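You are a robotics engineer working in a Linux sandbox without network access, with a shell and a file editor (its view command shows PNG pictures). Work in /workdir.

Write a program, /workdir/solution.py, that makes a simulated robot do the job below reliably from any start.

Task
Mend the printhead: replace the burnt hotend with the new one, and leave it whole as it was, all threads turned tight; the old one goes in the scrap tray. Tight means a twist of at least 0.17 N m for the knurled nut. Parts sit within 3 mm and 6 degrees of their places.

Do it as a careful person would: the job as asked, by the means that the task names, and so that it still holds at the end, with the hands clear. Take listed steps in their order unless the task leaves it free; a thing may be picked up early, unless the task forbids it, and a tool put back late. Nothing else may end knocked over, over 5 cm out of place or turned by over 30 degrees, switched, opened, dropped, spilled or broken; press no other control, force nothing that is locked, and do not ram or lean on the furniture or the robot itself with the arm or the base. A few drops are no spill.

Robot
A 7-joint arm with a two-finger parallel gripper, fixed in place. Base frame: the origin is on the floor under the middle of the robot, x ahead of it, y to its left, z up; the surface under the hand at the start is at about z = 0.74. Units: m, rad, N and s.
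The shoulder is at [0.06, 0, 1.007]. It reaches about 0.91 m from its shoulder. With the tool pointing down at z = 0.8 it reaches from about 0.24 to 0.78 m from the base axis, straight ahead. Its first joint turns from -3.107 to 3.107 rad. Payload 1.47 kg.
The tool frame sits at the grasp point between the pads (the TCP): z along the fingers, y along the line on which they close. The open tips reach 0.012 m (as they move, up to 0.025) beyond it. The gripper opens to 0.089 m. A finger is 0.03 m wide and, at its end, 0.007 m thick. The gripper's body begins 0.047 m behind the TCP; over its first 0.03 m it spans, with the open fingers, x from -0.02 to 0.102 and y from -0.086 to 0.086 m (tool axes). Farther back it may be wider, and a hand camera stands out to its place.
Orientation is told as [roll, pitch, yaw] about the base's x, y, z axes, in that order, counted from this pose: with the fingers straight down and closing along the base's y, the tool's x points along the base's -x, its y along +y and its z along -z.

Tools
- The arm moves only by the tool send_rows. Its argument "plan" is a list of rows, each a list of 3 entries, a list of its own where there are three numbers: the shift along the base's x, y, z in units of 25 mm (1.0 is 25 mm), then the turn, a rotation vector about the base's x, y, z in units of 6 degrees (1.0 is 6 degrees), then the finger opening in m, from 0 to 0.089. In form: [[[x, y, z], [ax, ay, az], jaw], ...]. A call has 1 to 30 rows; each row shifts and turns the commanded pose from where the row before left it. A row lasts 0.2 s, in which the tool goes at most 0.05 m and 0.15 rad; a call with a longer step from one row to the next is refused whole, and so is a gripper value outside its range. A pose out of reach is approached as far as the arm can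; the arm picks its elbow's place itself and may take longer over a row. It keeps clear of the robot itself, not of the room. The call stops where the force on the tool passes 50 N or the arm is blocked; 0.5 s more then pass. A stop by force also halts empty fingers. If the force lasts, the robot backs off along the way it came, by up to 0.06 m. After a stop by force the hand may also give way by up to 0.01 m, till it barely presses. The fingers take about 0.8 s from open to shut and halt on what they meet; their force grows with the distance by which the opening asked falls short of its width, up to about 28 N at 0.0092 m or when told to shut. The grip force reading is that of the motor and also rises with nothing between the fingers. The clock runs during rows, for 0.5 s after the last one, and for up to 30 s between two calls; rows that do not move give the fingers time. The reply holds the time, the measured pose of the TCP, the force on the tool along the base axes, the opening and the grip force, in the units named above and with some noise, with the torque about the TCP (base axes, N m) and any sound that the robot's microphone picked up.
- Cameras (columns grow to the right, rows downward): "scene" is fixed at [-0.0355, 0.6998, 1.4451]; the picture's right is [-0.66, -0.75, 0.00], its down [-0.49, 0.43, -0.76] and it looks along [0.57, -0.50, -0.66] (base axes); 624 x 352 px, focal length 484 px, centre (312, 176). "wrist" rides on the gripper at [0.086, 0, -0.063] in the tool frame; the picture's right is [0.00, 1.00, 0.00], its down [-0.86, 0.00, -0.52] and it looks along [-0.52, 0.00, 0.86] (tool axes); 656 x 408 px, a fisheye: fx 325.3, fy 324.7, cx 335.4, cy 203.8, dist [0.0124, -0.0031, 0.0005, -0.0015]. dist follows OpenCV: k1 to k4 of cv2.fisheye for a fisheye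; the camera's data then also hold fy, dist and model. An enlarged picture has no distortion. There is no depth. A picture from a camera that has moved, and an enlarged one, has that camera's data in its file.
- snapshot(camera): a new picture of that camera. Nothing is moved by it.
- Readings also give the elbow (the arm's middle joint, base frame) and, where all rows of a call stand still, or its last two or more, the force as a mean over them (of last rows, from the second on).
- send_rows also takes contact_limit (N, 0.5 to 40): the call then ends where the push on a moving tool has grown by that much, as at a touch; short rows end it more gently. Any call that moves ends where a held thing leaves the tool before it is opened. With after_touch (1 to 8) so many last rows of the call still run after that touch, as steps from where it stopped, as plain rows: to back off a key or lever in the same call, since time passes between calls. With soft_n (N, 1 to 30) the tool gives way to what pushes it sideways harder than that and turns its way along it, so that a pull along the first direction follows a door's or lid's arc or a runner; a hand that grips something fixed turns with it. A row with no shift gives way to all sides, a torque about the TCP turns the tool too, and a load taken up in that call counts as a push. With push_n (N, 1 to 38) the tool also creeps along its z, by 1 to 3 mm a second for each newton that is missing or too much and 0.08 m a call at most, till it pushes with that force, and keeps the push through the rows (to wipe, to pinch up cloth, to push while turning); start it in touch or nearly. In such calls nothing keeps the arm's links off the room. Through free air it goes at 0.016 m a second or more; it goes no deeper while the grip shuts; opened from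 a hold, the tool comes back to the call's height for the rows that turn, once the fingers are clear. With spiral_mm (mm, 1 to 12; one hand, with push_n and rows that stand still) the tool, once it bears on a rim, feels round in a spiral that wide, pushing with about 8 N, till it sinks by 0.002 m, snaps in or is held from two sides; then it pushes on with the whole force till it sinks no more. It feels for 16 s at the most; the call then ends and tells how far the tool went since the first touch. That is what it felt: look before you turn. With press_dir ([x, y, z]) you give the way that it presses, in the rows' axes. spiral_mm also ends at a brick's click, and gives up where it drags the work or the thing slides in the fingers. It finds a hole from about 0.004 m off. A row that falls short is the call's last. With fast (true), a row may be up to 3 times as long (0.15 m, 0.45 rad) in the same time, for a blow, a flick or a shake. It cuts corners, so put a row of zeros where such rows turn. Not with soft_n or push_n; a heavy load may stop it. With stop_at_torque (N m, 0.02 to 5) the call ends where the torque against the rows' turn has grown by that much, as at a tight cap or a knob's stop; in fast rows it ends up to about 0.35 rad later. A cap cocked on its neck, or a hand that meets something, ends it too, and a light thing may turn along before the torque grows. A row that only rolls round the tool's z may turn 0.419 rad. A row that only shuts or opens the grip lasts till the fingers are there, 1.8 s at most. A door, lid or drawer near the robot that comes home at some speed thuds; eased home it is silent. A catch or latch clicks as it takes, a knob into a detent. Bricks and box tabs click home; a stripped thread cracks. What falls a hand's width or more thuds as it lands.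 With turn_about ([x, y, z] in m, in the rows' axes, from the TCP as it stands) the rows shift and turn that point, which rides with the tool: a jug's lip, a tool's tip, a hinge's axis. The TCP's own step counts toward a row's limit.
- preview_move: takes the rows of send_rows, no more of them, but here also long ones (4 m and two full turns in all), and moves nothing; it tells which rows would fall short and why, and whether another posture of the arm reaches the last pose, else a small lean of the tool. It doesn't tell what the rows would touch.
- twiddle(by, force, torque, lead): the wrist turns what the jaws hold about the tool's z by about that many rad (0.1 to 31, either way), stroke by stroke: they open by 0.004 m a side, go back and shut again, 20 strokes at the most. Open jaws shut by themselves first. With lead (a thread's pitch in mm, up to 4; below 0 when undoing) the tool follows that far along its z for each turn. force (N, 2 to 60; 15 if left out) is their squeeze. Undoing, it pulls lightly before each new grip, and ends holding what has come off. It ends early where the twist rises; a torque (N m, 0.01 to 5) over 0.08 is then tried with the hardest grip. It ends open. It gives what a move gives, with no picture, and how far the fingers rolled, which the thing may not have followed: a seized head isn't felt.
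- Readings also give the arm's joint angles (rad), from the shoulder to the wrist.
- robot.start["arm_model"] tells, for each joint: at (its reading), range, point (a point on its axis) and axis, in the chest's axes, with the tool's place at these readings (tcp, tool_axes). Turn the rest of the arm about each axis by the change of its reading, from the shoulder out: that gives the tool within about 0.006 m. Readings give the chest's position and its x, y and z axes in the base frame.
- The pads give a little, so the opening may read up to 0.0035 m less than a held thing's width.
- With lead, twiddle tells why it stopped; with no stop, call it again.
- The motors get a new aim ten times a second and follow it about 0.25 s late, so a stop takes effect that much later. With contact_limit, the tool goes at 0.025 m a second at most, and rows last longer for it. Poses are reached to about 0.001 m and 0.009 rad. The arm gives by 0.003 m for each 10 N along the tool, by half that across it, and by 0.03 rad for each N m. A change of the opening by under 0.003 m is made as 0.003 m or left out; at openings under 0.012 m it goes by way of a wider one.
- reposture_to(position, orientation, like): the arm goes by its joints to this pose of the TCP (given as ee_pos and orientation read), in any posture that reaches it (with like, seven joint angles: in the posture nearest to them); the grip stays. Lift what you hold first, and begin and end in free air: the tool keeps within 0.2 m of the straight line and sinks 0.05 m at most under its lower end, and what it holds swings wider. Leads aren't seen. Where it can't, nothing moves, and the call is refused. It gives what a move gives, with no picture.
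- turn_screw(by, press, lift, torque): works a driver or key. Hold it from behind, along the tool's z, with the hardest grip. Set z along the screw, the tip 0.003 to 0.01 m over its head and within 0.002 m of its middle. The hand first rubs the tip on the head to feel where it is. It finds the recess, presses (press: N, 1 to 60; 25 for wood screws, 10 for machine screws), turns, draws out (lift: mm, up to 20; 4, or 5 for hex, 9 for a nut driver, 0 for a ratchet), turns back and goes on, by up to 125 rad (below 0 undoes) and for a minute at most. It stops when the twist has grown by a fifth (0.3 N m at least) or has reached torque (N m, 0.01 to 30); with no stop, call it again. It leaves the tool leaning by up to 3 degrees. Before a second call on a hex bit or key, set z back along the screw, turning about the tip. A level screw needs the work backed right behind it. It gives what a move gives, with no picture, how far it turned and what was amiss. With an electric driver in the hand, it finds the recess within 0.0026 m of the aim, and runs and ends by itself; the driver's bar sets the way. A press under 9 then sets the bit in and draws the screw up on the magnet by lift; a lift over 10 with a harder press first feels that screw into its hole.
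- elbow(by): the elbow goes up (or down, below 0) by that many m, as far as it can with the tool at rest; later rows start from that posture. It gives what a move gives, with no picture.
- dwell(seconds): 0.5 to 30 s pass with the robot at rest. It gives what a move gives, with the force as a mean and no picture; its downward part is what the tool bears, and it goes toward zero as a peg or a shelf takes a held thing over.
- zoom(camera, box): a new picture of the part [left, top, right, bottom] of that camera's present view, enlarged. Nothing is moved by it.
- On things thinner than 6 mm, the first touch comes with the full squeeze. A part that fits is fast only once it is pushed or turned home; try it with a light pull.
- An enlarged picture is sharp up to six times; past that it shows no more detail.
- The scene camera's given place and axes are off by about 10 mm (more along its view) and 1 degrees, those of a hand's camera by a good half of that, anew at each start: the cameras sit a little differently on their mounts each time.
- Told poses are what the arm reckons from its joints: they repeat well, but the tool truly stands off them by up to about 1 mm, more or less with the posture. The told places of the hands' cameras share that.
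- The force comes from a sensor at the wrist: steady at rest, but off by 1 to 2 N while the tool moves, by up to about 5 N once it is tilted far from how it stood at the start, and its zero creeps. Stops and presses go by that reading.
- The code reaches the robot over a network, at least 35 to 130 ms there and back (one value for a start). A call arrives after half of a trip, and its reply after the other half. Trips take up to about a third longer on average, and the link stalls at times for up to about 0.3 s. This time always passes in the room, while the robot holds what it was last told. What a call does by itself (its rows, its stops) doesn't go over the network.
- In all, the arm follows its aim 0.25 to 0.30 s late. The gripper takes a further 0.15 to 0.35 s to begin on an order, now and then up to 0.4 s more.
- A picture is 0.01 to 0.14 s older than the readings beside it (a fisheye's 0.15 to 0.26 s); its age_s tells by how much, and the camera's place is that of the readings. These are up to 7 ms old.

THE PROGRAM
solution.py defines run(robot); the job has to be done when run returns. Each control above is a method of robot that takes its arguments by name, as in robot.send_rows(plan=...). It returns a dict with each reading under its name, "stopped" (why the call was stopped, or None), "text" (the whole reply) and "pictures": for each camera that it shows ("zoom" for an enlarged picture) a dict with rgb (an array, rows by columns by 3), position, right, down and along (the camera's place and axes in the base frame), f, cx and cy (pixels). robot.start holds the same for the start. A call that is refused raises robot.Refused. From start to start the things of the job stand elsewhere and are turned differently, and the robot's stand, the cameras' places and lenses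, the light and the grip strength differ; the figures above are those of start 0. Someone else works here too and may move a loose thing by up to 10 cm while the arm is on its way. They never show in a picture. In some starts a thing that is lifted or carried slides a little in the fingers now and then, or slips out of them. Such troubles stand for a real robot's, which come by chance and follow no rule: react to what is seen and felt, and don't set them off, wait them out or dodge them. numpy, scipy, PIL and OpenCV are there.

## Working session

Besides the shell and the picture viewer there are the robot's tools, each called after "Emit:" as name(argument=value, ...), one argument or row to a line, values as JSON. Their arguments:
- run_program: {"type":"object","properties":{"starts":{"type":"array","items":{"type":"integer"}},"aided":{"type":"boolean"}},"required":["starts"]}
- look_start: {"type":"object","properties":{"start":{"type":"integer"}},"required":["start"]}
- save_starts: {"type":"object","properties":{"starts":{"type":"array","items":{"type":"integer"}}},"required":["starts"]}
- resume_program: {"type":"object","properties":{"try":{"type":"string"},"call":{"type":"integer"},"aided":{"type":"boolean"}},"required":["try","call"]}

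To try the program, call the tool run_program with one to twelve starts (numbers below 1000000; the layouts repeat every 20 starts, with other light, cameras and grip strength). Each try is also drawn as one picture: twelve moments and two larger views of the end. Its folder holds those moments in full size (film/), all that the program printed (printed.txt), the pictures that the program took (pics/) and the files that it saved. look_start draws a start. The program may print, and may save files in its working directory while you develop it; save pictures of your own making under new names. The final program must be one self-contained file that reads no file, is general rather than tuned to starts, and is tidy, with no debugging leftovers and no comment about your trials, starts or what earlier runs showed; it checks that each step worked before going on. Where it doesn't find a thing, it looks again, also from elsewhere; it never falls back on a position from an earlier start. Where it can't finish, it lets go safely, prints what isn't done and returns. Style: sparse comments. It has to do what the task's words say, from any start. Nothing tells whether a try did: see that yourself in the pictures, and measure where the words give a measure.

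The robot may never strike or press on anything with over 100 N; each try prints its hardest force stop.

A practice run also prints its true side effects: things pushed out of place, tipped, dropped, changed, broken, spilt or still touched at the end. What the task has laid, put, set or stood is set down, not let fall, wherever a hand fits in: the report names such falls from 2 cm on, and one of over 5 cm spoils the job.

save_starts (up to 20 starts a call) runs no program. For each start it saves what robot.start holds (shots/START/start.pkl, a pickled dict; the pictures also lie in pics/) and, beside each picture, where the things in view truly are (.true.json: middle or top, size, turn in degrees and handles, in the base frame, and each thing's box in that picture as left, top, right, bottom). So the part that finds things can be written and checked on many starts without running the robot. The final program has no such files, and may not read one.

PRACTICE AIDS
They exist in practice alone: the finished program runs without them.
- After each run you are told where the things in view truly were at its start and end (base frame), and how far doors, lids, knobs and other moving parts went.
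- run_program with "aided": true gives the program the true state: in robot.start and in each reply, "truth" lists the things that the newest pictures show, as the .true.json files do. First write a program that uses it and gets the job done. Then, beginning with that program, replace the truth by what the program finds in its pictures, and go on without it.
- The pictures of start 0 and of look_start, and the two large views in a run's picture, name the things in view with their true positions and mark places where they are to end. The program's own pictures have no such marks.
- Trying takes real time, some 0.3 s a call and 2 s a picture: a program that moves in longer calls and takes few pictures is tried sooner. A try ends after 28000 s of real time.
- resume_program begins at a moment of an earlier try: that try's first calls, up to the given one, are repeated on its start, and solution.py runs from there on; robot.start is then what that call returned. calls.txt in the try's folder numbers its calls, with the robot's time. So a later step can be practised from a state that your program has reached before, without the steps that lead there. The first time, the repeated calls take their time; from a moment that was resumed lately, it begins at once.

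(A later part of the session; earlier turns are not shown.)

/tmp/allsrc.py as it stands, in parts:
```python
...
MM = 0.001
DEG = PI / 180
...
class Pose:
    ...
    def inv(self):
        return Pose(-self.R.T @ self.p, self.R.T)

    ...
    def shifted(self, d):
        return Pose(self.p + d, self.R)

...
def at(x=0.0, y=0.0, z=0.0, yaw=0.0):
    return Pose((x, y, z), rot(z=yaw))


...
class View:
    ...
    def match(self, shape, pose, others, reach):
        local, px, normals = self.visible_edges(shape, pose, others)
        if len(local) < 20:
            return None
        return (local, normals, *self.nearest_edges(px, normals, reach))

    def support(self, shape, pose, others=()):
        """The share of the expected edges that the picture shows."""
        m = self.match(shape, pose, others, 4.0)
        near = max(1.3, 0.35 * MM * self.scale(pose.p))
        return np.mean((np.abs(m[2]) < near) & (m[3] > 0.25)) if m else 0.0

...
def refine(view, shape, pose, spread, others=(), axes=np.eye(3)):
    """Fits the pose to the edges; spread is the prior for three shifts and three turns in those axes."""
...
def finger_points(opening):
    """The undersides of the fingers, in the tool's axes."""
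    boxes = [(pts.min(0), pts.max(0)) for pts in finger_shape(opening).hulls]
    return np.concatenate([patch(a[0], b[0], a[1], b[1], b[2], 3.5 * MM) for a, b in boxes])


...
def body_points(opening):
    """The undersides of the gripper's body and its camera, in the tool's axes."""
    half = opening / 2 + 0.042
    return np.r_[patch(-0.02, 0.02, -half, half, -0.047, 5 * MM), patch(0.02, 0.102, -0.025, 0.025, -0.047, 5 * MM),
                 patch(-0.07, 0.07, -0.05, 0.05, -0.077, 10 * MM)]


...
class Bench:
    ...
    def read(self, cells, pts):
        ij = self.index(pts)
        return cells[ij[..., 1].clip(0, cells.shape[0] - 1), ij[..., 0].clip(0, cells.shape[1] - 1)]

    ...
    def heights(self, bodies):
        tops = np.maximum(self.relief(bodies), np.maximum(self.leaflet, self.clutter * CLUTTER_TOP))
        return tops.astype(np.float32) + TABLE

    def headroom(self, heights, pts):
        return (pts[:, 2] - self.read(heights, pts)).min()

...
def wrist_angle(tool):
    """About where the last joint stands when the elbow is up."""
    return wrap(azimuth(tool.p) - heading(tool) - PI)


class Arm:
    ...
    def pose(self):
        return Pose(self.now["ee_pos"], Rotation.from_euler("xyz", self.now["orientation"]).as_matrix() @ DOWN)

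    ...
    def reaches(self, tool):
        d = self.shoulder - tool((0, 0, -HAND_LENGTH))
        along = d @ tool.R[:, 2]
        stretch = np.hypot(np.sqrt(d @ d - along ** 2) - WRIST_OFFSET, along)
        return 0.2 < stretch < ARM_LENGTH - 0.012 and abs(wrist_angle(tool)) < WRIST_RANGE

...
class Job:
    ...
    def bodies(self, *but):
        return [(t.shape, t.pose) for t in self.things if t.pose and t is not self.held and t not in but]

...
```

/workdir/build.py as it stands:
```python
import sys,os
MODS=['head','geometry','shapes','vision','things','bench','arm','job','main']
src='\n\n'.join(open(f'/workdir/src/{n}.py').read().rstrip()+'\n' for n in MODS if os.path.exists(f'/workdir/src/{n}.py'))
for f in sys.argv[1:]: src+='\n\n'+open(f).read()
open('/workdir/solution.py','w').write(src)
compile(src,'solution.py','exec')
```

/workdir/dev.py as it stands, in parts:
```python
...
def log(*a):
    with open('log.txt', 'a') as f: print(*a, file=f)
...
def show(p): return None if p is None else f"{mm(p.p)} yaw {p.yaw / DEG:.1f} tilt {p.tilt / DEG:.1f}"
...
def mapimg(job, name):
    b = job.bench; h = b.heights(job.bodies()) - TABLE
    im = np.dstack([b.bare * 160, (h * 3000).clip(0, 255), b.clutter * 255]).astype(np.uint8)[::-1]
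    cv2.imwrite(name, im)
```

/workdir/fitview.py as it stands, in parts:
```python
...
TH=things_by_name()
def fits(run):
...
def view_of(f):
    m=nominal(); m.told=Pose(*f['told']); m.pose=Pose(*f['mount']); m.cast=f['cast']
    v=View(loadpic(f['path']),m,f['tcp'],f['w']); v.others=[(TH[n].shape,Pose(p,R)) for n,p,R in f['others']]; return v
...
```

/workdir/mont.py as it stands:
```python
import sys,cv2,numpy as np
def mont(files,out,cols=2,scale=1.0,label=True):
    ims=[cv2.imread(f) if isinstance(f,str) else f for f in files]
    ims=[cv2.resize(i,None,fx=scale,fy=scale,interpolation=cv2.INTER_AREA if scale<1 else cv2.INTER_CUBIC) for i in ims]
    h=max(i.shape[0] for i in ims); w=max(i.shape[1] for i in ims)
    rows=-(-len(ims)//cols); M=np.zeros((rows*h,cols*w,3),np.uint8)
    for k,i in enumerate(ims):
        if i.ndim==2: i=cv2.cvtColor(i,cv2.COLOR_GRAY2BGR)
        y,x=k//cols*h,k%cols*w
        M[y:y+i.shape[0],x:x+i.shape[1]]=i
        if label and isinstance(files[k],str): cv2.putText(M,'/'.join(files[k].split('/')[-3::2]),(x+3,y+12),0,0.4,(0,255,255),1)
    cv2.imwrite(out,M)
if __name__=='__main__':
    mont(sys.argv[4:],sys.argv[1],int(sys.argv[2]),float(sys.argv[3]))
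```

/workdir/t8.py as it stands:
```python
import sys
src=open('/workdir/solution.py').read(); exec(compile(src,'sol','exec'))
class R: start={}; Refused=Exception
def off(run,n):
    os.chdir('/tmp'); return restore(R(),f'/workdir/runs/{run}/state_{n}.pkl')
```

```bash
cd /workdir && cat > t13.py <<'E'
from fitview import *
import re
for r in sys.argv[2:]:
    F=fits(r); L=open(f'runs/{r}/log.txt').read().split('\n')
    calls={int(l.split()[0]):l for l in L if re.match(r'  \d+ ',l)}
    print(r)
    for f in F:
        if f['held'] and f['name']==sys.argv[1]:
            v=view_of(f); P=Pose(*f['pose']); O=dict((n,Pose(p,R)) for n,p,R in f['others']); fx=O['fixture']
            if np.linalg.norm((P.p-fx.p)[:2])>0.045 or f['n']<300: continue
            out=[]
            for nm in ('clamp','fixture'):
                if np.linalg.norm((O[nm].p-fx.p)[:2])>0.01: continue
                others=[(TH[n].shape,Pose(p,R)) for n,p,R in f['others'] if n!=nm]+[(TH[f['name']].shape,P)]
                q=refine(v,TH[nm].shape,O[nm],(2*MM,2*MM,0.7*MM,.002,.002,.02),others)
                d=O[nm].inv*q; out.append(f"{nm} {(d.p*1e3).round(1)} {d.yaw/DEG:.1f} s{v.support(TH[nm].shape,q,others):.2f}")
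                if len(out)==1: q0=q
            k=next(k for k in range(f['n'],f['n']+12) if 'contact_limit' in calls.get(k,''))
            ee=np.array(eval(re.search(r't[\d.]+ (\[.*?\])',calls[k]).group(1)))
            end=P.shifted(ee-f['tcp'])
            print('  ',f['n'],*out,'| end rel nominal',(fx.inv(end.p)*1e3).round(1),'rel seen',(q0.inv(end.p)*1e3).round(1)[:2])
E
python3 t13.py fan 020_start2 019_start1 019_start4 019_start9 020_start12 020_start6 020_start17 020_start11 | awk 'NR<16 || NR>44'
```

```text
020_start2
   418 clamp [ 1.1  0.7 -1.1] 0.0 s0.98 fixture [1.  0.1 0. ] 0.0 s0.96 | end rel nominal [-0.2  0.2 48.2] rel seen [-1.3 -0.5]
   422 clamp [ 1.1  0.8 -0.9] 0.0 s0.98 fixture [1.  0.2 0.3] 0.1 s0.97 | end rel nominal [ 0.  -0.4 48.6] rel seen [-1.1 -1.2]
   426 clamp [ 1.   0.9 -1.1] -0.0 s0.88 fixture [0.9 0.4 0.3] 0.0 s0.95 | end rel nominal [-0.4  1.  49.1] rel seen [-1.4  0.1]
   430 clamp [ 0.9  0.9 -0.4] 0.0 s0.98 fixture [0.8 0.2 0.6] 0.0 s0.95 | end rel nominal [-0.  -0.2 48.2] rel seen [-0.9 -1. ]
   434 clamp [ 1.1  0.7 -0.9] -0.0 s0.88 fixture [0.9 0.2 0.3] 0.0 s0.95 | end rel nominal [ 0.1  0.1 48.6] rel seen [-1.  -0.6]
   443 clamp [ 1.2  0.8 -1.2] -0.1 s0.96 fixture [1.  0.3 0.1] 0.0 s0.94 | end rel nominal [ 0.3  0.  48.3] rel seen [-0.9 -0.8]
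   448 clamp [ 1.1  0.9 -0.5] 0.1 s0.96 fixture [0.9 0.3 0.9] 0.0 s0.95 | end rel nominal [-0.1  0.6 48.5] rel seen [-1.2 -0.3]
   452 clamp [ 1.2  0.6 -1.1] -0.1 s0.98 fixture [1.  0.  0.3] 0.0 s0.98 | end rel nominal [-0.7  0.2 48.5] rel seen [-1.9 -0.3]
   456 clamp [ 1.2  0.7 -0.9] -0.0 s0.91 fixture [1.1 0.1 0.4] 0.1 s0.95 | end rel nominal [-0.8 -0.2 48.7] rel seen [-1.9 -0.8]
   462 clamp [ 1.2  0.8 -0.8] -0.0 s0.91 fixture [1.  0.3 0.4] 0.1 s0.97 | end rel nominal [-0.2 -0.4 48.8] rel seen [-1.4 -1.2]
   468 clamp [ 0.9  0.8 -1. ] -0.0 s0.88 fixture [0.7 0.2 0.2] 0.1 s0.93 | end rel nominal [ 1.1  0.4 48.4] rel seen [ 0.2 -0.4]
   477 clamp [ 1.1  0.3 -1. ] 0.0 s0.97 fixture [ 1.  -0.3  0.2] 0.0 s0.95 | end rel nominal [ 1.   1.5 48.3] rel seen [-0.1  1.2]
   504 clamp [ 0.9  0.5 -0.7] 0.0 s0.97 fixture [ 0.8 -0.1  0.5] 0.1 s0.96 | end rel nominal [-0.   0.1 48.1] rel seen [-0.9 -0.4]
   508 clamp [ 0.7  0.9 -0.2] -0.1 s0.97 fixture [0.7 0.3 0.7] 0.0 s0.95 | end rel nominal [-0.2 -0.4 48.8] rel seen [-0.9 -1.3]
   772 clamp [ 0.7  0.9 -0.4] 0.0 s0.87 fixture [0.9 0.4 0.9] 0.1 s0.96 | end rel nominal [-1.2  0.3 48.3] rel seen [-1.8 -0.6]
   781 clamp [ 0.4  0.7 -0.9] 0.0 s0.88 fixture [0.7 0.2 0.3] 0.0 s0.96 | end rel nominal [-1.3 -0.1 48.5] rel seen [-1.8 -0.8]
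   790 clamp [ 0.9  0.5 -0.7] -0.0 s0.94 fixture [1.  0.1 0.7] 0.0 s0.93 | end rel nominal [-0.  -0.1 48.7] rel seen [-0.9 -0.7]
   796 clamp [ 0.6  0.6 -0.8] -0.0 s0.96 fixture [0.8 0.2 0.4] 0.1 s0.95 | end rel nominal [ 0.9 -0.  48.4] rel seen [ 0.4 -0.7]
   805 clamp [ 0.7  0.6 -0.5] -0.0 s0.98 fixture [0.9 0.2 0.6] 0.0 s0.96 | end rel nominal [ 0.4  1.2 48.6] rel seen [-0.3  0.6]
   836 clamp [ 0.8  0.5 -1. ] -0.0 s0.98 fixture [ 1.1 -0.   0.1] 0.0 s0.96 | end rel nominal [-0.2  1.3 48.1] rel seen [-1.   0.8]
   845 clamp [ 0.5  0.7 -1.2] -0.0 s0.98 fixture [0.8 0.2 0.2] 0.1 s0.96 | end rel nominal [-0.   0.5 48.6] rel seen [-0.6 -0.2]
   854 clamp [ 0.6  0.9 -0.9] 0.0 s0.97 fixture [0.9 0.3 0.4] 0.1 s0.97 | end rel nominal [ 0.1  1.2 48.5] rel seen [-0.5  0.4]
   863 clamp [ 0.6  0.9 -1.2] -0.1 s0.88 fixture [0.9 0.3 0.2] 0.1 s0.96 | end rel nominal [-0.5 -0.  48.2] rel seen [-1.1 -0.9]
   868 clamp [ 0.6  0.6 -1.1] 0.0 s0.96 fixture [0.9 0.  0.3] 0.1 s0.96 | end rel nominal [-0.5 -0.8 48.5] rel seen [-1.1 -1.4]
   877 clamp [ 0.6  0.7 -1.1] -0.1 s0.97 fixture [0.9 0.2 0.4] 0.0 s0.96 | end rel nominal [ 0.8 -0.1 48.2] rel seen [ 0.1 -0.8]
   882 clamp [ 0.6  0.1 -0.9] -0.3 s0.96 fixture [ 0.9 -0.1  0.3] 0.0 s0.95 | end rel nominal [-0.1  1.7 48.4] rel seen [-0.7  1.6]
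   891 clamp [ 0.8  0.3 -0.6] -0.2 s0.97 fixture [1.1 0.  0.4] 0.1 s0.96 | end rel nominal [-1.2  0.5 48.6] rel seen [-2.   0.2]
   897 clamp [ 0.7  0.3 -1.2] -0.3 s0.89 fixture [1.  0.1 0.1] 0.0 s0.93 | end rel nominal [-0.9 -0.4 48.6] rel seen [-1.6 -0.7]
   905 clamp [ 0.6  0.2 -0.7] -0.3 s0.91 fixture [0.8 0.1 0.5] 0.0 s0.93 | end rel nominal [-0.6 -1.2 48.4] rel seen [-1.2 -1.4]
   914 clamp [ 0.6  0.1 -0.7] -0.3 s0.88 fixture [ 0.8 -0.   0.5] 0.1 s0.95 | end rel nominal [ 0.2 -0.5 48.2] rel seen [-0.4 -0.6]
   923 clamp [ 0.5  0.1 -0.8] -0.4 s0.97 fixture [0.9 0.2 0.4] 0.0 s0.96 | end rel nominal [ 0.7  0.9 44.5] rel seen [0.2 0.9]
019_start1
   398 clamp [ 0.  -0.3 -0.6] 0.3 s0.95 fixture [ 0.3 -0.3  1. ] 0.1 s0.88 | end rel nominal [-0.2  0.3 48.6] rel seen [-0.2  0.6]
   402 clamp [-0.1 -0.2 -0.5] 0.3 s0.95 fixture [ 0.1 -0.1  1. ] 0.1 s0.88 | end rel nominal [-0.   0.1 48.6] rel seen [0.1 0.3]
   406 clamp [-0.4 -0.2 -0.6] 0.3 s0.96 fixture [-0.2 -0.1  0.9] 0.1 s0.92 | end rel nominal [ 0.4  1.1 48.9] rel seen [0.9 1.3]
   415 clamp [-0.2 -0.6 -0.8] 0.3 s0.96 fixture [-0.  -0.6  0.7] 0.1 s0.89 | end rel nominal [-1.4  0.6 48.6] rel seen [-1.1  1.2]
   424 clamp [-0.2 -0.1 -0.4] 0.3 s0.95 fixture [ 0.1 -0.1  0.8] 0.1 s0.91 | end rel nominal [-0.2 -0.1 48.8] rel seen [-0. -0.]
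   433 clamp [-0.  -0.3 -0.6] 0.3 s0.95 fixture [ 0.2 -0.3  0.9] 0.0 s0.86 | end rel nominal [-0.7 -0.3 48.9] rel seen [-0.6 -0. ]
   442 clamp [-0.1 -0.3 -0.6] 0.2 s0.95 fixture [ 0.1 -0.2  1. ] 0.1 s0.90 | end rel nominal [ 0.7  1.1 48.7] rel seen [0.8 1.4]
   451 clamp [-0.4  0.1 -0.4] 0.2 s0.98 fixture [-0.2  0.1  1.1] 0.1 s0.86 | end rel nominal [-0.1  1.6 48.7] rel seen [0.3 1.5]
   460 clamp [-0.2 -0.1 -0.6] 0.0 s0.97 fixture [ 0.2 -0.1  0.9] 0.1 s0.85 | end rel nominal [-0.5  1.  48.5] rel seen [-0.3  1.1]
   469 clamp [-0.2 -0.2 -0.7] -0.1 s0.97 fixture [ 0.1 -0.1  0.7] 0.1 s0.88 | end rel nominal [-1.1 -0.6 48.9] rel seen [-0.9 -0.4]
   478 clamp [-0.2 -0.1 -0.5] -0.1 s0.96 fixture [ 0.1 -0.1  1. ] 0.1 s0.90 | end rel nominal [ 0.7 -0.5 48.7] rel seen [ 0.9 -0.4]
   484 clamp [-0.1 -0.2 -0.6] -0.1 s0.96 fixture [ 0.2 -0.2  1. ] 0.0 s0.87 | end rel nominal [ 0.5  0.3 45. ] rel seen [0.6 0.5]
019_start4
   381 clamp [-0.   0.  -0.6] -0.1 s0.96 fixture [ 0.1 -0.3  0.8] 0.0 s0.95 | end rel nominal [ 0.8 -0.3 47.9] rel seen [ 0.8 -0.3]
   390 clamp [-0.1  0.1 -0.5] -0.3 s0.97 fixture [0.2 0.2 0.9] 0.0 s0.95 | end rel nominal [-0.7 -0.1 48.7] rel seen [-0.6 -0.2]
   399 clamp [-0.1 -0.2 -0.2] -0.3 s0.95 fixture [ 0.2 -0.2  1. ] 0.0 s0.92 | end rel nominal [ 0.5  1.  48.7] rel seen [0.7 1.2]
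   408 clamp [-0.1  0.1 -0.5] -0.3 s0.95 fixture [0.2 0.1 0.9] 0.0 s0.95 | end rel nominal [-0.5  0.8 48.7] rel seen [-0.4  0.7]
   412 clamp [-0.   0.4 -0. ] -0.3 s0.94 fixture [0.2 0.4 1.4] 0.1 s0.95 | end rel nominal [-0.1  0.4 48.9] rel seen [-0.1  0. ]
   418 clamp [ 0.5  0.4 -0.4] -0.3 s0.95 fixture [0.9 0.2 1. ] -0.0 s0.97 | end rel nominal [ 0.2 -0.4 48.6] rel seen [-0.3 -0.9]
   427 clamp [-0.2  0.3 -0.4] -0.3 s0.98 fixture [0.2 0.1 1. ] 0.0 s0.98 | end rel nominal [ 0.7  0.7 44.6] rel seen [0.9 0.4]
019_start9
   407 clamp [-0.2  0.1 -0.6] 0.0 s0.95 fixture [0.2 0.1 0.6] 0.1 s0.97 | end rel nominal [-0.  -0.6 44.9] rel seen [ 0.2 -0.7]
020_start12
   393 clamp [-0.1  0.2 -0.5] 0.2 s0.95 fixture [0.5 0.1 0.5] 0.1 s0.89 | end rel nominal [ 0.3  0.2 44.9] rel seen [ 0.3 -0. ]
020_start6
   418 clamp [-0.2 -0.  -0.7] -0.5 s0.95 fixture [ 0.5 -0.3  0.5] 0.0 s0.96 | end rel nominal [-0.4  0.1 49.1] rel seen [-0.2  0.1]
   427 clamp [-0.2  0.2 -0.3] -0.5 s0.96 fixture [ 0.5 -0.   0.6] -0.0 s0.95 | end rel nominal [ 0.1  0.5 49. ] rel seen [0.4 0.3]
   433 clamp [-0.2  0.4 -0.4] -0.5 s0.97 fixture [0.5 0.1 0.8] 0.0 s0.95 | end rel nominal [-0.3  0.8 49. ] rel seen [-0.2  0.5]
   442 clamp [ 0.   0.1 -0.5] -0.4 s0.97 fixture [ 0.6 -0.1  0.8] 0.0 s0.95 | end rel nominal [-1.4 -0.  48.8] rel seen [-1.4 -0.2]
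   451 clamp [-0.3  0.3 -0.3] -0.5 s0.96 fixture [0.4 0.  0.7] -0.0 s0.95 | end rel nominal [ 0.6  0.6 45. ] rel seen [1.  0.4]
020_start17
   392 clamp [ 0.5  0.4 -0.5] -0.2 s0.97 fixture [ 0.3 -0.1  0.6] 0.0 s0.86 | end rel nominal [-0.6  0.1 49. ] rel seen [-1.2 -0.3]
   400 clamp [ 0.6  0.5 -0.5] -0.3 s0.97 fixture [0.4 0.1 0.7] 0.1 s0.97 | end rel nominal [ 0.3 -0.5 49. ] rel seen [-0.3 -1. ]
   409 clamp [ 0.5  0.5 -0.4] -0.1 s0.96 fixture [0.3 0.  0.8] 0.1 s0.95 | end rel nominal [ 0.2  1.  49. ] rel seen [-0.3  0.5]
   413 clamp [ 0.4  0.3 -0.7] -0.2 s0.97 fixture [ 0.2 -0.1  0.5] 0.1 s0.96 | end rel nominal [-0.8 -0.  48.8] rel seen [-1.2 -0.3]
   417 clamp [ 0.5  0.7 -0.3] -0.2 s0.95 fixture [0.3 0.3 0.8] 0.1 s0.93 | end rel nominal [-0.   0.1 45.2] rel seen [-0.5 -0.7]
020_start11
   407 clamp [-0.1  0.1 -0.3] -0.2 s0.95 fixture [ 0.1 -0.   1.1] 0.0 s0.87 | end rel nominal [-0.3  0.2 45.2] rel seen [-0.2  0.1]
```

```bash
cd /workdir
cat > summ.py <<'E'
import sys,re,glob
for r in sys.argv[1:]:
  for d in sorted(glob.glob(f'/workdir/runs/{r}*')):
    try: L=open(d+'/log.txt').read()
    except FileNotFoundError: continue
    out=[]
    for b in L.split('===== ')[1:]:
        name=b.split('\n')[0]; n=len(re.findall(r'^  \d+ ',b,re.M))
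        tag=''.join(w[0] for w in name.replace('_',' ').split())
        ex=''
        if name.startswith(('mount','screw')):
            ex=f"/{len(re.findall(r'.contact_limit.: 4,',b))}"+('s'*b.count('spiral_mm'))
        out.append(f"{tag}:{n}{ex}{'!'*b.count('!!')}")
    print(d.split('/')[-1],*out,re.findall(r' t(\d+)\.',L)[-1])
E
python3 summ.py 019 020; grep -v "^  [0-9]" runs/020_start5/log.txt | awk '/mount clamp/,0' | cut -c1-170 | head -50
```

```text
019_start1 gb:9 ton:110 ton:108 tofc:16 tof:16 toc:16 dbh:17 mnh:22/2 mc:23/3 mf:97/12 mfc:22/2 son:114/1 son:120/1 w:2 998
019_start11 gb:10 ton:128 ton:118 tofc:16 tof:12 toc:16 dbh:10! w:7 481
019_start4 gb:10 ton:109 ton:109 tofc:13 tof:11 toc:16 dbh:14 mnh:20/1 mc:20/3 mf:61/7 mfc:21/2 son:147/1 son:131/1 w:2 1070
019_start9 gb:9 ton:109 ton:111 tofc:16 tof:16 toc:12 dbh:17 mnh:31/1! mc:20/3 mf:18/1 mfc:16/2 son:114/1 son:136/1! w:2 984
020_start10 gb:9! w:2 36
020_start11 gb:10 ton:124 ton:122 tofc:15 tof:13 toc:12 dbh:18 mnh:19/1 mc:14/3 mf:17/1 mfc:17/2 son:140/1 son:136/1s w:2 1025
020_start12 gb:9 ton:103 ton:107 tofc:13 tof:16 toc:16 dbh:19 mnh:28/2 mc:23/3 mf:19/1 mfc:22/2 son:122/1 son:123/1 w:2 960
020_start15 gb:9! w:2 34
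020_start17 gb:9 ton:110 ton:107 tofc:15 tof:15 toc:16 dbh:19 mnh:21/1 mc:20/1s mf:43/5 mfc:18/2 son:141/1 son:126/1 w:2 997
020_start19 gb:9! w:2 34
020_start2 gb:10 ton:109 ton:110 tofc:16 tof:16 toc:16 dbh:16 mnh:47/4 mc:20/1s mf:444/60!!!! mfc:22/1s son:124/1 son:133/1 w:2 1525
020_start3 gb:10! w:2 36
020_start5 gb:10 ton:114 ton:114 tofc:17 tof:13 toc:16 dbh:16 mnh:39/2! mc:48/0!!!!!!! w:2 591
020_start6 gb:9 ton:104 ton:105 tofc:16 tof:16 toc:13 dbh:15 mnh:57/4! mc:16/1s mf:47/5 mfc:22/2 son:124/1 son:129/1s w:2 1045
020_start7 gb:9 ton:108 ton:110 tofc:17 tof:12 toc:26! dbh:17!!!!!!! w:2 464
020_start8 gb:9 ton:106 ton:103 tofc:12 tof:14 toc:16 dbh:19 mnh:6/0!!!!!!! w:1 482
===== mount clamp
    fit#386 clamp support 0.94 colour 1.00 [97.3, 469.1, 739.6] yaw -45.2 tilt 0.1 fx [-93.3, -115.5, -0.4] yaw -0.1 tilt 0.1
    fit#389 clamp support 0.97 colour 1.00 [97.5, 469.0, 739.5] yaw -45.1 tilt 0.1 fx [-93.0, -115.4, -0.5] yaw -0.1 tilt 0.1
!! Setback the clamp slipped out of the fingers
    fit#400 clamp support 0.46 colour 0.10 [211.5, 471.9, 740.0] yaw -45.0 tilt 0.0 fx [-14.5, -32.7, -0.0] yaw 0.0 tilt 0.0
!! Setback the fingers have no room at the clamp
    fit#402 clamp support 0.39 colour 0.10 [215.9, 466.0, 740.0] yaw -45.2 tilt 0.1 fx [-7.3, -33.8, -0.0] yaw -0.1 tilt 0.1
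    fit#408 clamp support 0.71 colour 1.00 [79.0, 460.9, 739.6] yaw -106.5 tilt 0.1 fx [-100.4, -134.2, -0.4] yaw -61.5 tilt 0.1
    fit#411 clamp support 0.80 colour 1.00 [79.0, 460.5, 739.6] yaw -106.6 tilt 0.1 fx [-100.1, -134.5, -0.4] yaw -61.6 tilt 0.1
!! Setback the clamp was not gripped well
    fit#421 clamp support 0.76 colour 1.00 [79.0, 461.0, 739.7] yaw -106.6 tilt 0.1 fx [-100.5, -134.2, -0.3] yaw -61.6 tilt 0.1
    fit#424 clamp support 0.78 colour 1.00 [79.0, 460.7, 739.6] yaw -106.6 tilt 0.1 fx [-100.2, -134.4, -0.4] yaw -61.6 tilt 0.1
!! Setback the clamp was not gripped well
    fit#429 clamp support 0.72 colour 1.00 [79.1, 460.9, 739.6] yaw -106.6 tilt 0.1 fx [-100.3, -134.2, -0.4] yaw -61.5 tilt 0.1
    fit#432 clamp support 0.77 colour 1.00 [78.8, 460.6, 739.7] yaw -106.6 tilt 0.1 fx [-100.4, -134.6, -0.3] yaw -61.6 tilt 0.1
!! Setback the clamp was not gripped well
    fit#439 clamp support 0.79 colour 1.00 [79.1, 460.8, 739.7] yaw -106.6 tilt 0.1 fx [-100.3, -134.2, -0.3] yaw -61.5 tilt 0.1
    fit#442 clamp support 0.77 colour 1.00 [78.8, 460.5, 739.6] yaw -106.6 tilt 0.1 fx [-100.2, -134.7, -0.4] yaw -61.5 tilt 0.1
!! Setback the clamp was not gripped well
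!! Unfinished the clamp was not gripped well
===== withdraw
== saved 9 call 447
```

```bash
cd /workdir && awk '/===== mount clamp/,0' runs/020_start5/log.txt | grep -E "^  (39[0-9]|40[0-2]|41[0-5]) " | cut -c1-260; python3 fitview.py 020_start5 1.0 400 408 411 389; tail -5 runs/020_start5/printed.txt | cut -c1-400
```

```text
  390  {'n': 1, 'd': [-0.5, -0.4, -0.2]} t525.0 [0.0969,0.469,0.7872] [0.004,0.002,-0.792] [-0.4,-0.1,1.0] 0.0574 0.0 0.01 j3,7 0.03 -0.843 
  391  {'n': 1, 'd': [0.4, -0.0, -0.1]} t525.7 [0.0977,0.4694,0.7867] [-0.003,0.002,-0.785] [-0.2,-0.2,0.3] 0.0574 0.0 0.01 j3,7 0.033 -0.859 
  392  {'n': 1, 'd': [-0.1, -0.3, 0.2]} t526.5 [0.098,0.4692,0.7868] [-0.002,0.0,-0.785] [-0.3,0.1,0.4] 0.0574 0.0 0.01 j3,7 0.033 -0.857 
  393  {'n': 1, 'd': [-0.2, -0.1, 0.1]} t527.3 [0.0979,0.4679,0.787] [-0.002,0.0,-0.787] [-0.3,0.1,0.5] 0.0574 0.2 0.01 j3,7 0.033 -0.857 
  394  {'n': 1, 'd': [-0.2, 0.5, 0.0]} t528.1 [0.0967,0.4692,0.7873] [-0.002,0.0,-0.785] [-0.5,-0.1,0.4] 0.0574 0.1 0.01 j3,7 0.033 -0.853 
  395  {'n': 1, 'd': [0.0, 0.0, 0.0]} t530.0 [0.0967,0.4691,0.7873] [-0.002,0.0,-0.787] [-0.3,0.1,0.4] 0.046 27.7 0.01 j3,7 0.033 -0.852 
  396  {'n': 4, 'd': [0.0, 0.0, 6.0]} t531.4 [0.0969,0.4688,0.7924] [-0.002,0.0,-0.787] [-0.1,-0.1,-0.2] 0.046 28.2 0.02 j3,7 0.035 -0.853 
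  397  {'n': 1, 'd': [0.0, 0.0, 2.4]} t532.2 [0.0969,0.4691,0.7956] [-0.002,0.0,-0.787] [-0.4,-0.1,0.0] 0.046 27.7 0.01 j3,7 0.037 -0.853 
  398  {'n': 11, 'd': [147.7, 16.3, 76.9]} t534.3 [0.2143,0.482,0.8727] [0.0,0.002,-0.787] [-0.4,-0.2,0.1] 0.0095 2.1 0.01 j3,7 -0.014 -1.1 ['stopped in row 8: the held thing left the tool; the commanded pose is now the measured one']
  399  {'n': 4, 'd': [0.4, -0.4, -2.7]} t535.7 [0.2146,0.4818,0.8701] [0.0,0.0,-0.421] [-0.3,0.0,0.4] 0.0 22.6 0.01 j3,7 0.035 -1.454 
  401  {'n': 2, 'd': [-3.2, -9.7, 0.0]} t537.0 [0.2115,0.4714,0.8699] [0.0,0.0,-0.423] [-0.4,0.0,0.2] 0.0 23.0 0.01 j3,7 0.038 -1.452 
  410  {'contact_limit': 6, 'n': 7, 'd': [0.0, 0.0, -27.0]} t549.5 [0.0795,0.4606,0.7868] [0.0,-0.005,-1.859] [-0.5,0.1,0.4] 0.0566 0.1 0.0 j3,7 0.082 0.272 
  412  {'n': 1, 'd': [-0.4, -0.1, 0.2]} t550.6 [0.0795,0.4605,0.787] [-0.003,0.004,-1.859] [-0.2,0.1,0.4] 0.0566 0.1 0.0 j3,7 0.082 0.271 
  413  {'n': 1, 'd': [-0.3, 0.0, 0.0]} t551.4 [0.0784,0.4604,0.7872] [-0.003,0.004,-1.859] [-0.1,0.1,0.2] 0.0566 0.0 0.01 j3,7 0.084 0.274 
  414  {'n': 1, 'd': [0.3, 0.1, -0.1]} t552.1 [0.0792,0.4609,0.7871] [0.007,-0.001,-1.86] [-0.2,0.0,0.4] 0.0566 0.0 0.01 j3,7 0.079 0.286 
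  415  {'n': 1, 'd': [-0.1, -0.2, -0.0]} t552.9 [0.0791,0.4608,0.787] [0.007,-0.001,-1.859] [-0.1,0.0,0.1] 0.0566 0.0 0.01 j3,7 0.079 0.286 
!! 426 the clamp was not gripped well
!! 436 the clamp was not gripped well
!! 445 the clamp was not gripped well
!! 445 the clamp was not gripped well
Stopped: the clamp was not gripped well. Not done: fit the clamp; fit the fan; fit the fan cover; screw a nut on tight; screw a nut on tight.
```

View /tmp/fit.png

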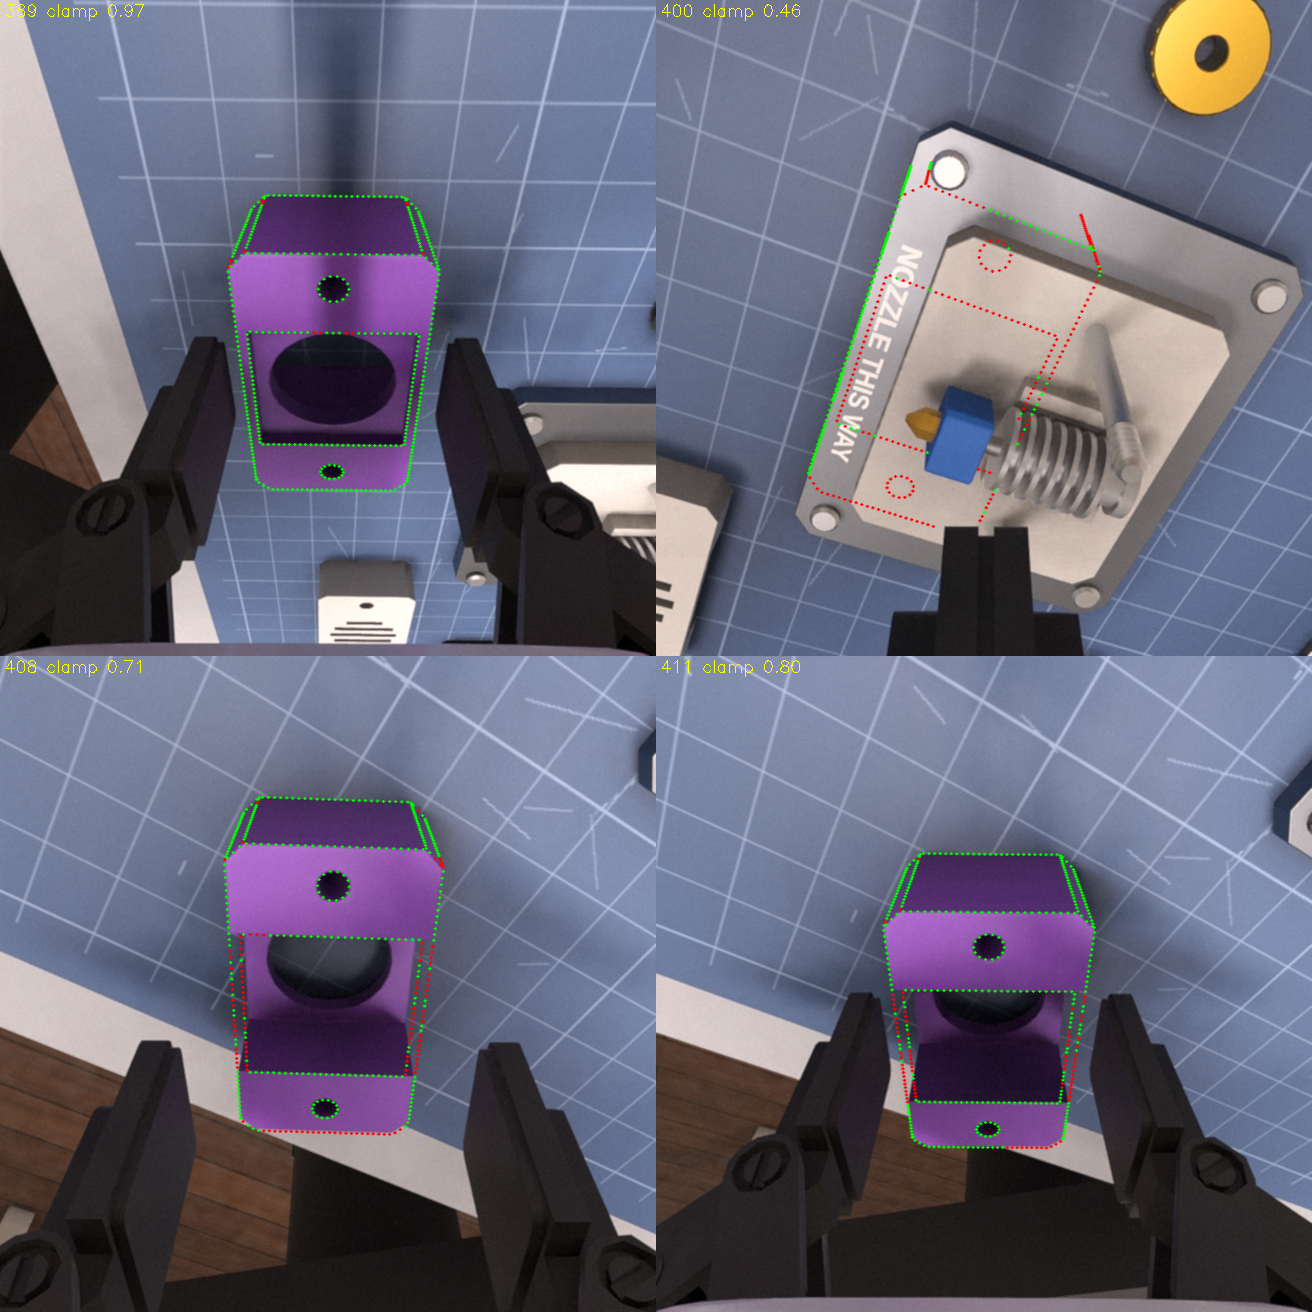

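```bash
cd /workdir && for r in 019_start9 020_start7; do echo == $r; grep -B4 -A7 "left the tool" runs/$r/log.txt | cut -c1-175 | sed -e "s/'contact_limit'/cl/"; done; grep -n "left the tool" runs/0*/calls.txt | cut -c1-200 | head; awk '/===== mount new/,0' runs/020_start8/log.txt | cut -c1-150 | head -8
```

```text
== 019_start9
  562  {'n': 1, 'd': [-0.2, 0.1, -0.3]} t798.7 [0.3507,0.2032,0.7692] [0.002,0.0,-1.579] [0.4,0.0,-0.2] 0.036 j3,7 0.405 -0.909 
  563  {'n': 1, 'd': [0.0, 0.0, 0.0]} t800.1 [0.3506,0.2033,0.7682] [0.002,0.0,-1.579] [0.0,-0.1,0.3] 0.0248 j3,7 0.403 -0.906 
  564  {'n': 4, 'd': [0.0, 0.0, 6.0]} t801.6 [0.3505,0.2031,0.7743] [0.002,0.0,-1.579] [0.3,0.4,-0.2] 0.0248 j3,7 0.408 -0.923 
  565  {'n': 1, 'd': [0.0, 0.0, 8.3]} t802.4 [0.3498,0.2034,0.7828] [0.002,0.0,-1.579] [-0.3,0.2,-0.1] 0.0248 j3,7 0.414 -0.944 
  566  {'n': 10, 'd': [114.9, -50.4, 70.2]} t802.9 [0.3535,0.2015,0.7865] [0.002,0.0,-1.579] [0.2,0.2,0.2] 0.0 j3,7 0.408 -0.96 ['stopped in row 1: the held thing left the too
!! Setback the nut slipped out of the fingers
  567  {'n': 2, 'd': [0.0, 0.0, 17.5]} t804.0 [0.3532,0.2015,0.8037] [0.002,0.0,-1.579] [0.2,0.1,-0.2] 0.0 j3,7 0.408 -0.993 
  568  {'n': 2, 'd': [0.1, -0.1, 0.0]} t805.0 [0.3532,0.2016,0.804] [0.002,0.0,-1.581] [0.4,0.0,-0.2] 0.036 j3,7 0.41 -0.993 
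    fit#569 nut support 0.72 colour 0.95 [350.9, 203.3, 740.0] yaw -90.5 tilt 0.0 fx [-83.0, -115.0, 0.0] yaw -0.1 tilt 0.0
  570  {'n': 1, 'd': [-2.7, 1.8, -8.0]} t806.0 [0.3504,0.203,0.7961] [0.002,0.0,-1.579] [0.5,-0.1,0.5] 0.036 j3,7 0.414 -0.974 
  571  {cl: 6, 'n': 7, 'd': [0.0, 0.0, -27.0]} t808.1 [0.3503,0.2029,0.769] [0.0,0.0,-1.581] [0.0,0.4,0.3] 0.036 j3,7 0.405 -0.909 
    fit#572 nut support 0.75 colour 0.74 [350.9, 203.1, 740.0] yaw -90.5 tilt 0.0 fx [-82.8, -115.0, 0.0] yaw -0.1 tilt 0.0
== 020_start7
  290  {'n': 1, 'd': [0.4, 0.4, 0.4]} t400.4 [0.4649,0.1689,0.8052] [-0.002,-0.002,-1.574] [0.4,0.1,0.2] 0.0568 0.1 0.01 j3,7 0.34 -1.093 
  291  {'n': 1, 'd': [0.0, 0.0, 0.0]} t402.1 [0.465,0.169,0.8053] [0.0,-0.002,-1.574] [0.3,0.0,0.4] 0.0461 27.8 0.0 j3,7 0.34 -1.093 
  292  {'n': 4, 'd': [0.0, 0.0, 6.0]} t403.5 [0.4649,0.1687,0.8104] [0.0,-0.002,-1.574] [0.4,0.1,-0.4] 0.0461 27.3 0.0 j3,7 0.342 -1.1 
  293  {'n': 7, 'd': [0.0, 0.0, 61.4]} t405.6 [0.4646,0.1687,0.8722] [0.0,-0.002,-1.574] [0.1,-0.2,-0.6] 0.0461 27.4 0.0 j3,7 0.356 -1.159 
  294  {'n': 13, 'd': [-116.2, -2.7, -55.1]} t408.7 [0.3482,0.1664,0.8177] [0.0,-0.007,-0.005] [0.3,0.2,0.2] 0.0352 0.2 0.01 j3,7 0.309 -2.681 ['stopped in row 13: the held th
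!! Setback the clamp slipped out of the fingers
  295  {'n': 1, 'd': [0.0, 0.0, 4.3]} t409.5 [0.3479,0.1666,0.8219] [0.0,-0.007,-0.008] [0.3,0.0,0.1] 0.0 22.2 0.01 j3,7 0.307 -2.683 
  296  {'n': 2, 'd': [0.5, -0.0, 0.0]} t411.0 [0.3483,0.1669,0.8219] [-0.003,-0.002,-0.009] [0.2,0.0,0.0] 0.0568 0.1 0.01 j3,7 0.309 -2.679 
    fit#297 clamp support 0.95 colour 1.00 [352.0, 165.0, 739.6] yaw 4.0 tilt 0.2 fx [4.8, -112.9, -0.4] yaw 94.2 tilt 0.2
  298  {'n': 23, 'd': [3.3, -1.4, 0.0]} t416.5 [0.353,0.1646,0.8217] [0.0,0.0,-3.076] [0.3,0.0,0.0] 0.0568 0.1 0.0 j3,7 0.565 0.305 
  299  {'n': 1, 'd': [0.0, 0.0, -8.0]} t417.4 [0.3537,0.1645,0.8143] [0.0,0.0,-3.076] [0.4,-0.1,0.2] 0.0568 0.1 0.0 j3,7 0.572 0.318 
  300  {cl: 6, 'n': 7, 'd': [0.0, 0.0, -27.0]} t419.4 [0.3528,0.1646,0.7868] [0.0,0.0,-3.076] [0.1,0.0,0.4] 0.0568 0.0 0.0 j3,7 0.592 0.38 
--
  319  {cl: 6, 'n': 7, 'd': [0.0, 0.0, -27.0]} t440.6 [0.4257,0.1693,0.7888] [0.004,0.344,3.135] [0.3,0.2,0.3] 0.0291 0.1 0.0 j3,7 0.846 1.386 
    fit#320 burnt hotend support 0.91 colour 0.15 [457.0, 169.3, 769.0] yaw -90.2 tilt 0.0 fx [0.0, -7.9, 29.0] yaw 0.0 tilt 0.0
  321  {'n': 1, 'd': [0.0, 0.0, 0.0]} t442.3 [0.4256,0.1692,0.7888] [0.004,0.344,3.135] [0.2,0.2,0.2] 0.0179 27.7 -0.01 j3,7 0.846 1.386 
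  322  {'n': 4, 'd': [0.0, 0.0, 6.0]} t443.7 [0.4255,0.1689,0.7942] [0.004,0.344,3.135] [0.4,0.4,-0.2] 0.0179 27.9 -0.02 j3,7 0.874 1.304 
  323  {'n': 7, 'd': [0.0, 0.0, 61.8]} t444.9 [0.4256,0.1694,0.8291] [0.002,0.344,3.136] [-0.1,0.5,0.2] 0.0 20.9 -0.03 j3,7 0.873 0.712 ['stopped in row 4: the held thing left
!! Setback the burnt hotend slipped out of the fingers
  324  {'n': 18, 'd': [31.4, -0.2, 40.9]} t449.1 [0.4562,0.1695,0.8697] [0.002,-0.002,-1.217] [0.3,-0.2,0.1] 0.0 21.0 0.01 j3,7 0.904 -1.506 
    fit#325 burnt hotend support 0.49 colour 0.16 [460.0, 161.1, 751.0] yaw -83.4 tilt 0.0 fx [8.2, -4.8, 11.0] yaw 6.9 tilt 0.0
  326  {'n': 2, 'd': [3.1, -8.0, 0.0]} t450.4 [0.459,0.1612,0.8696] [0.002,-0.002,-1.232] [0.1,0.3,0.2] 0.0 20.5 0.0 j3,7 0.894 -1.513 
    fit#327 burnt hotend support 0.50 colour 0.13 [460.8, 162.8, 751.0] yaw -78.4 tilt 0.0 fx [6.5, -4.0, 11.0] yaw 11.8 tilt 0.0
!! Setback the fingers have no room at the burnt hotend
  328  {'n': 2, 'd': [0.8, 1.7, 0.0]} t451.7 [0.4605,0.1635,0.8696] [0.002,-0.002,-1.232] [0.3,-0.3,0.5] 0.0 21.2 0.01 j3,7 0.894 -1.501 
===== mount new hotend
  316  {'n': 24, 'd': [-1.2, -336.6, 59.3]} t471.2 [0.464,0.0532,0.8704] [-0.002,0.005,-1.46] [-0.3,0.2,0.0] 0.0288 0.0 0.0 j3,7 -0.028 -1.555 
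    fit#317 new hotend support 0.90 colour 1.00 [463.0, 50.6, 751.0] yaw 70.4 tilt 0.0 fx [218.2, -0.8, 11.0] yaw 160.7 tilt 0.0
!! Setback the fingers have no room at the new hotend
  318  {'n': 2, 'd': [-2.0, -1.9, 0.0]} t472.6 [0.462,0.0508,0.8703] [-0.002,0.005,-1.46] [-0.4,0.3,-0.4] 0.0288 0.1 0.0 j3,7 -0.03 -1.56 
    fit#319 new hotend support 0.90 colour 1.00 [462.9, 50.4, 751.0] yaw 70.4 tilt 0.0 fx [218.4, -0.9, 11.0] yaw 160.6 tilt 0.0
!! Setback the fingers have no room at the new hotend
  320  {'n': 2, 'd': [-0.1, -0.2, 0.0]} t474.0 [0.462,0.0508,0.8702] [-0.002,0.005,-1.46] [-0.4,0.2,-0.3] 0.0288 0.0 0.0 j3,7 -0.03 -1.56 
```

```bash
cd /workdir && python3 build.py dev.py && cat > t14.py <<'E'
from t8 import *
job=off('020_start8',7)
t=job.new; t.pose=at(.463,.0505,.751,70.4*DEG)
h=job.bench.heights(job.bodies(t))
for g in t.grips:
    tool=t.pose*g.pose; o=round(g.opening,3)
    print(g.for_seat,g.cost,job.arm.reaches(tool),round(wrist_angle(tool),2),round(job.bench.headroom(h,tool(finger_points(o)))*1e3,1),round(job.bench.headroom(h,tool(body_points(o)))*1e3,1))
mapimg(job,'/tmp/map.png')
for x in job.things: print(x.name,show(job.fixture.pose.inv*x.pose))
E
python3 t14.py; python3 fitview.py 020_start8 0.7 317; python3 mont.py /tmp/m.png 2 1.0 /tmp/map.png /tmp/fit.png runs/020_start8/pics/007_wrist.png runs/020_start8/map1.png
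```

```text
True 0.0 True -2.71 -4.7 63.0
True 1.0 True -2.72 -5.5 62.5
True 2.0 True -2.72 -6.2 56.1
False 10.0 True 0.43 -4.7 67.0
False 11.0 True 0.43 -5.5 49.1
False 12.0 True -2.68 -4.4 63.0
False 13.5 True -2.69 -8.3 59.5
False 12.0 True 0.46 -4.4 67.0
False 13.5 True 0.46 -4.7 68.7
fixture [0.0, 0.0, 0.0] yaw 0.0 tilt 0.0
nut [100.0, -52.0, 0.0] yaw 0.0 tilt 0.0
nut [-84.0, -116.0, 0.0] yaw 0.0 tilt 0.0
fan cover [180.0, -100.0, 0.0] yaw 0.0 tilt 0.0
fan [4.0, -100.0, 0.0] yaw 90.0 tilt 0.0
clamp [-236.0, -108.0, 0.0] yaw 0.0 tilt 0.0
burnt hotend [-145.9, -11.8, 15.0] yaw 110.5 tilt 0.0
new hotend [218.3, -0.8, 11.0] yaw 160.6 tilt 0.0
scrap tray [-146.2, -8.5, 0.0] yaw -144.7 tilt 0.0[ WARN:0@0.014] global loadsave.cpp:275 findDecoder imread_('runs/020_start8/pics/007_wrist.png'): can't open/read file: check file path/integrity
Traceback (most recent call last):
  File "/workdir/mont.py", line 14, in <module>
    mont(sys.argv[4:],sys.argv[1],int(sys.argv[2]),float(sys.argv[3]))
    ~~~~^^^^^^^^^^^^^^^^^^^^^^^^^^^^^^^^^^^^^^^^^^^^^^^^^^^^^^^^^^^^^^
  File "/workdir/mont.py", line 4, in mont
    ims=[cv2.resize(i,None,fx=scale,fy=scale,interpolation=cv2.INTER_AREA if scale<1 else cv2.INTER_CUBIC) for i in ims]
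         ~~~~~~~~~~^^^^^^^^^^^^^^^^^^^^^^^^^^^^^^^^^^^^^^^^^^^^^^^^^^^^^^^^^^^^^^^^^^^^^^^^^^^^^^^^^^^^^^^
cv2.error: OpenCV(4.12.0) /io/opencv/modules/imgproc/src/resize.cpp:4208: error: (-215:Assertion failed) !ssize.empty() in function 'resize'
```

View /tmp/m.png

```text
The path /tmp/m.png does not exist. Please provide a valid path.
```

```bash
cd /workdir && python3 mont.py /tmp/m.png 2 1.0 /tmp/map.png /tmp/fit.png $(ls runs/020_start8/pics/*wrist.png | sed -n 3,4p)
```

```text
(no output)
```

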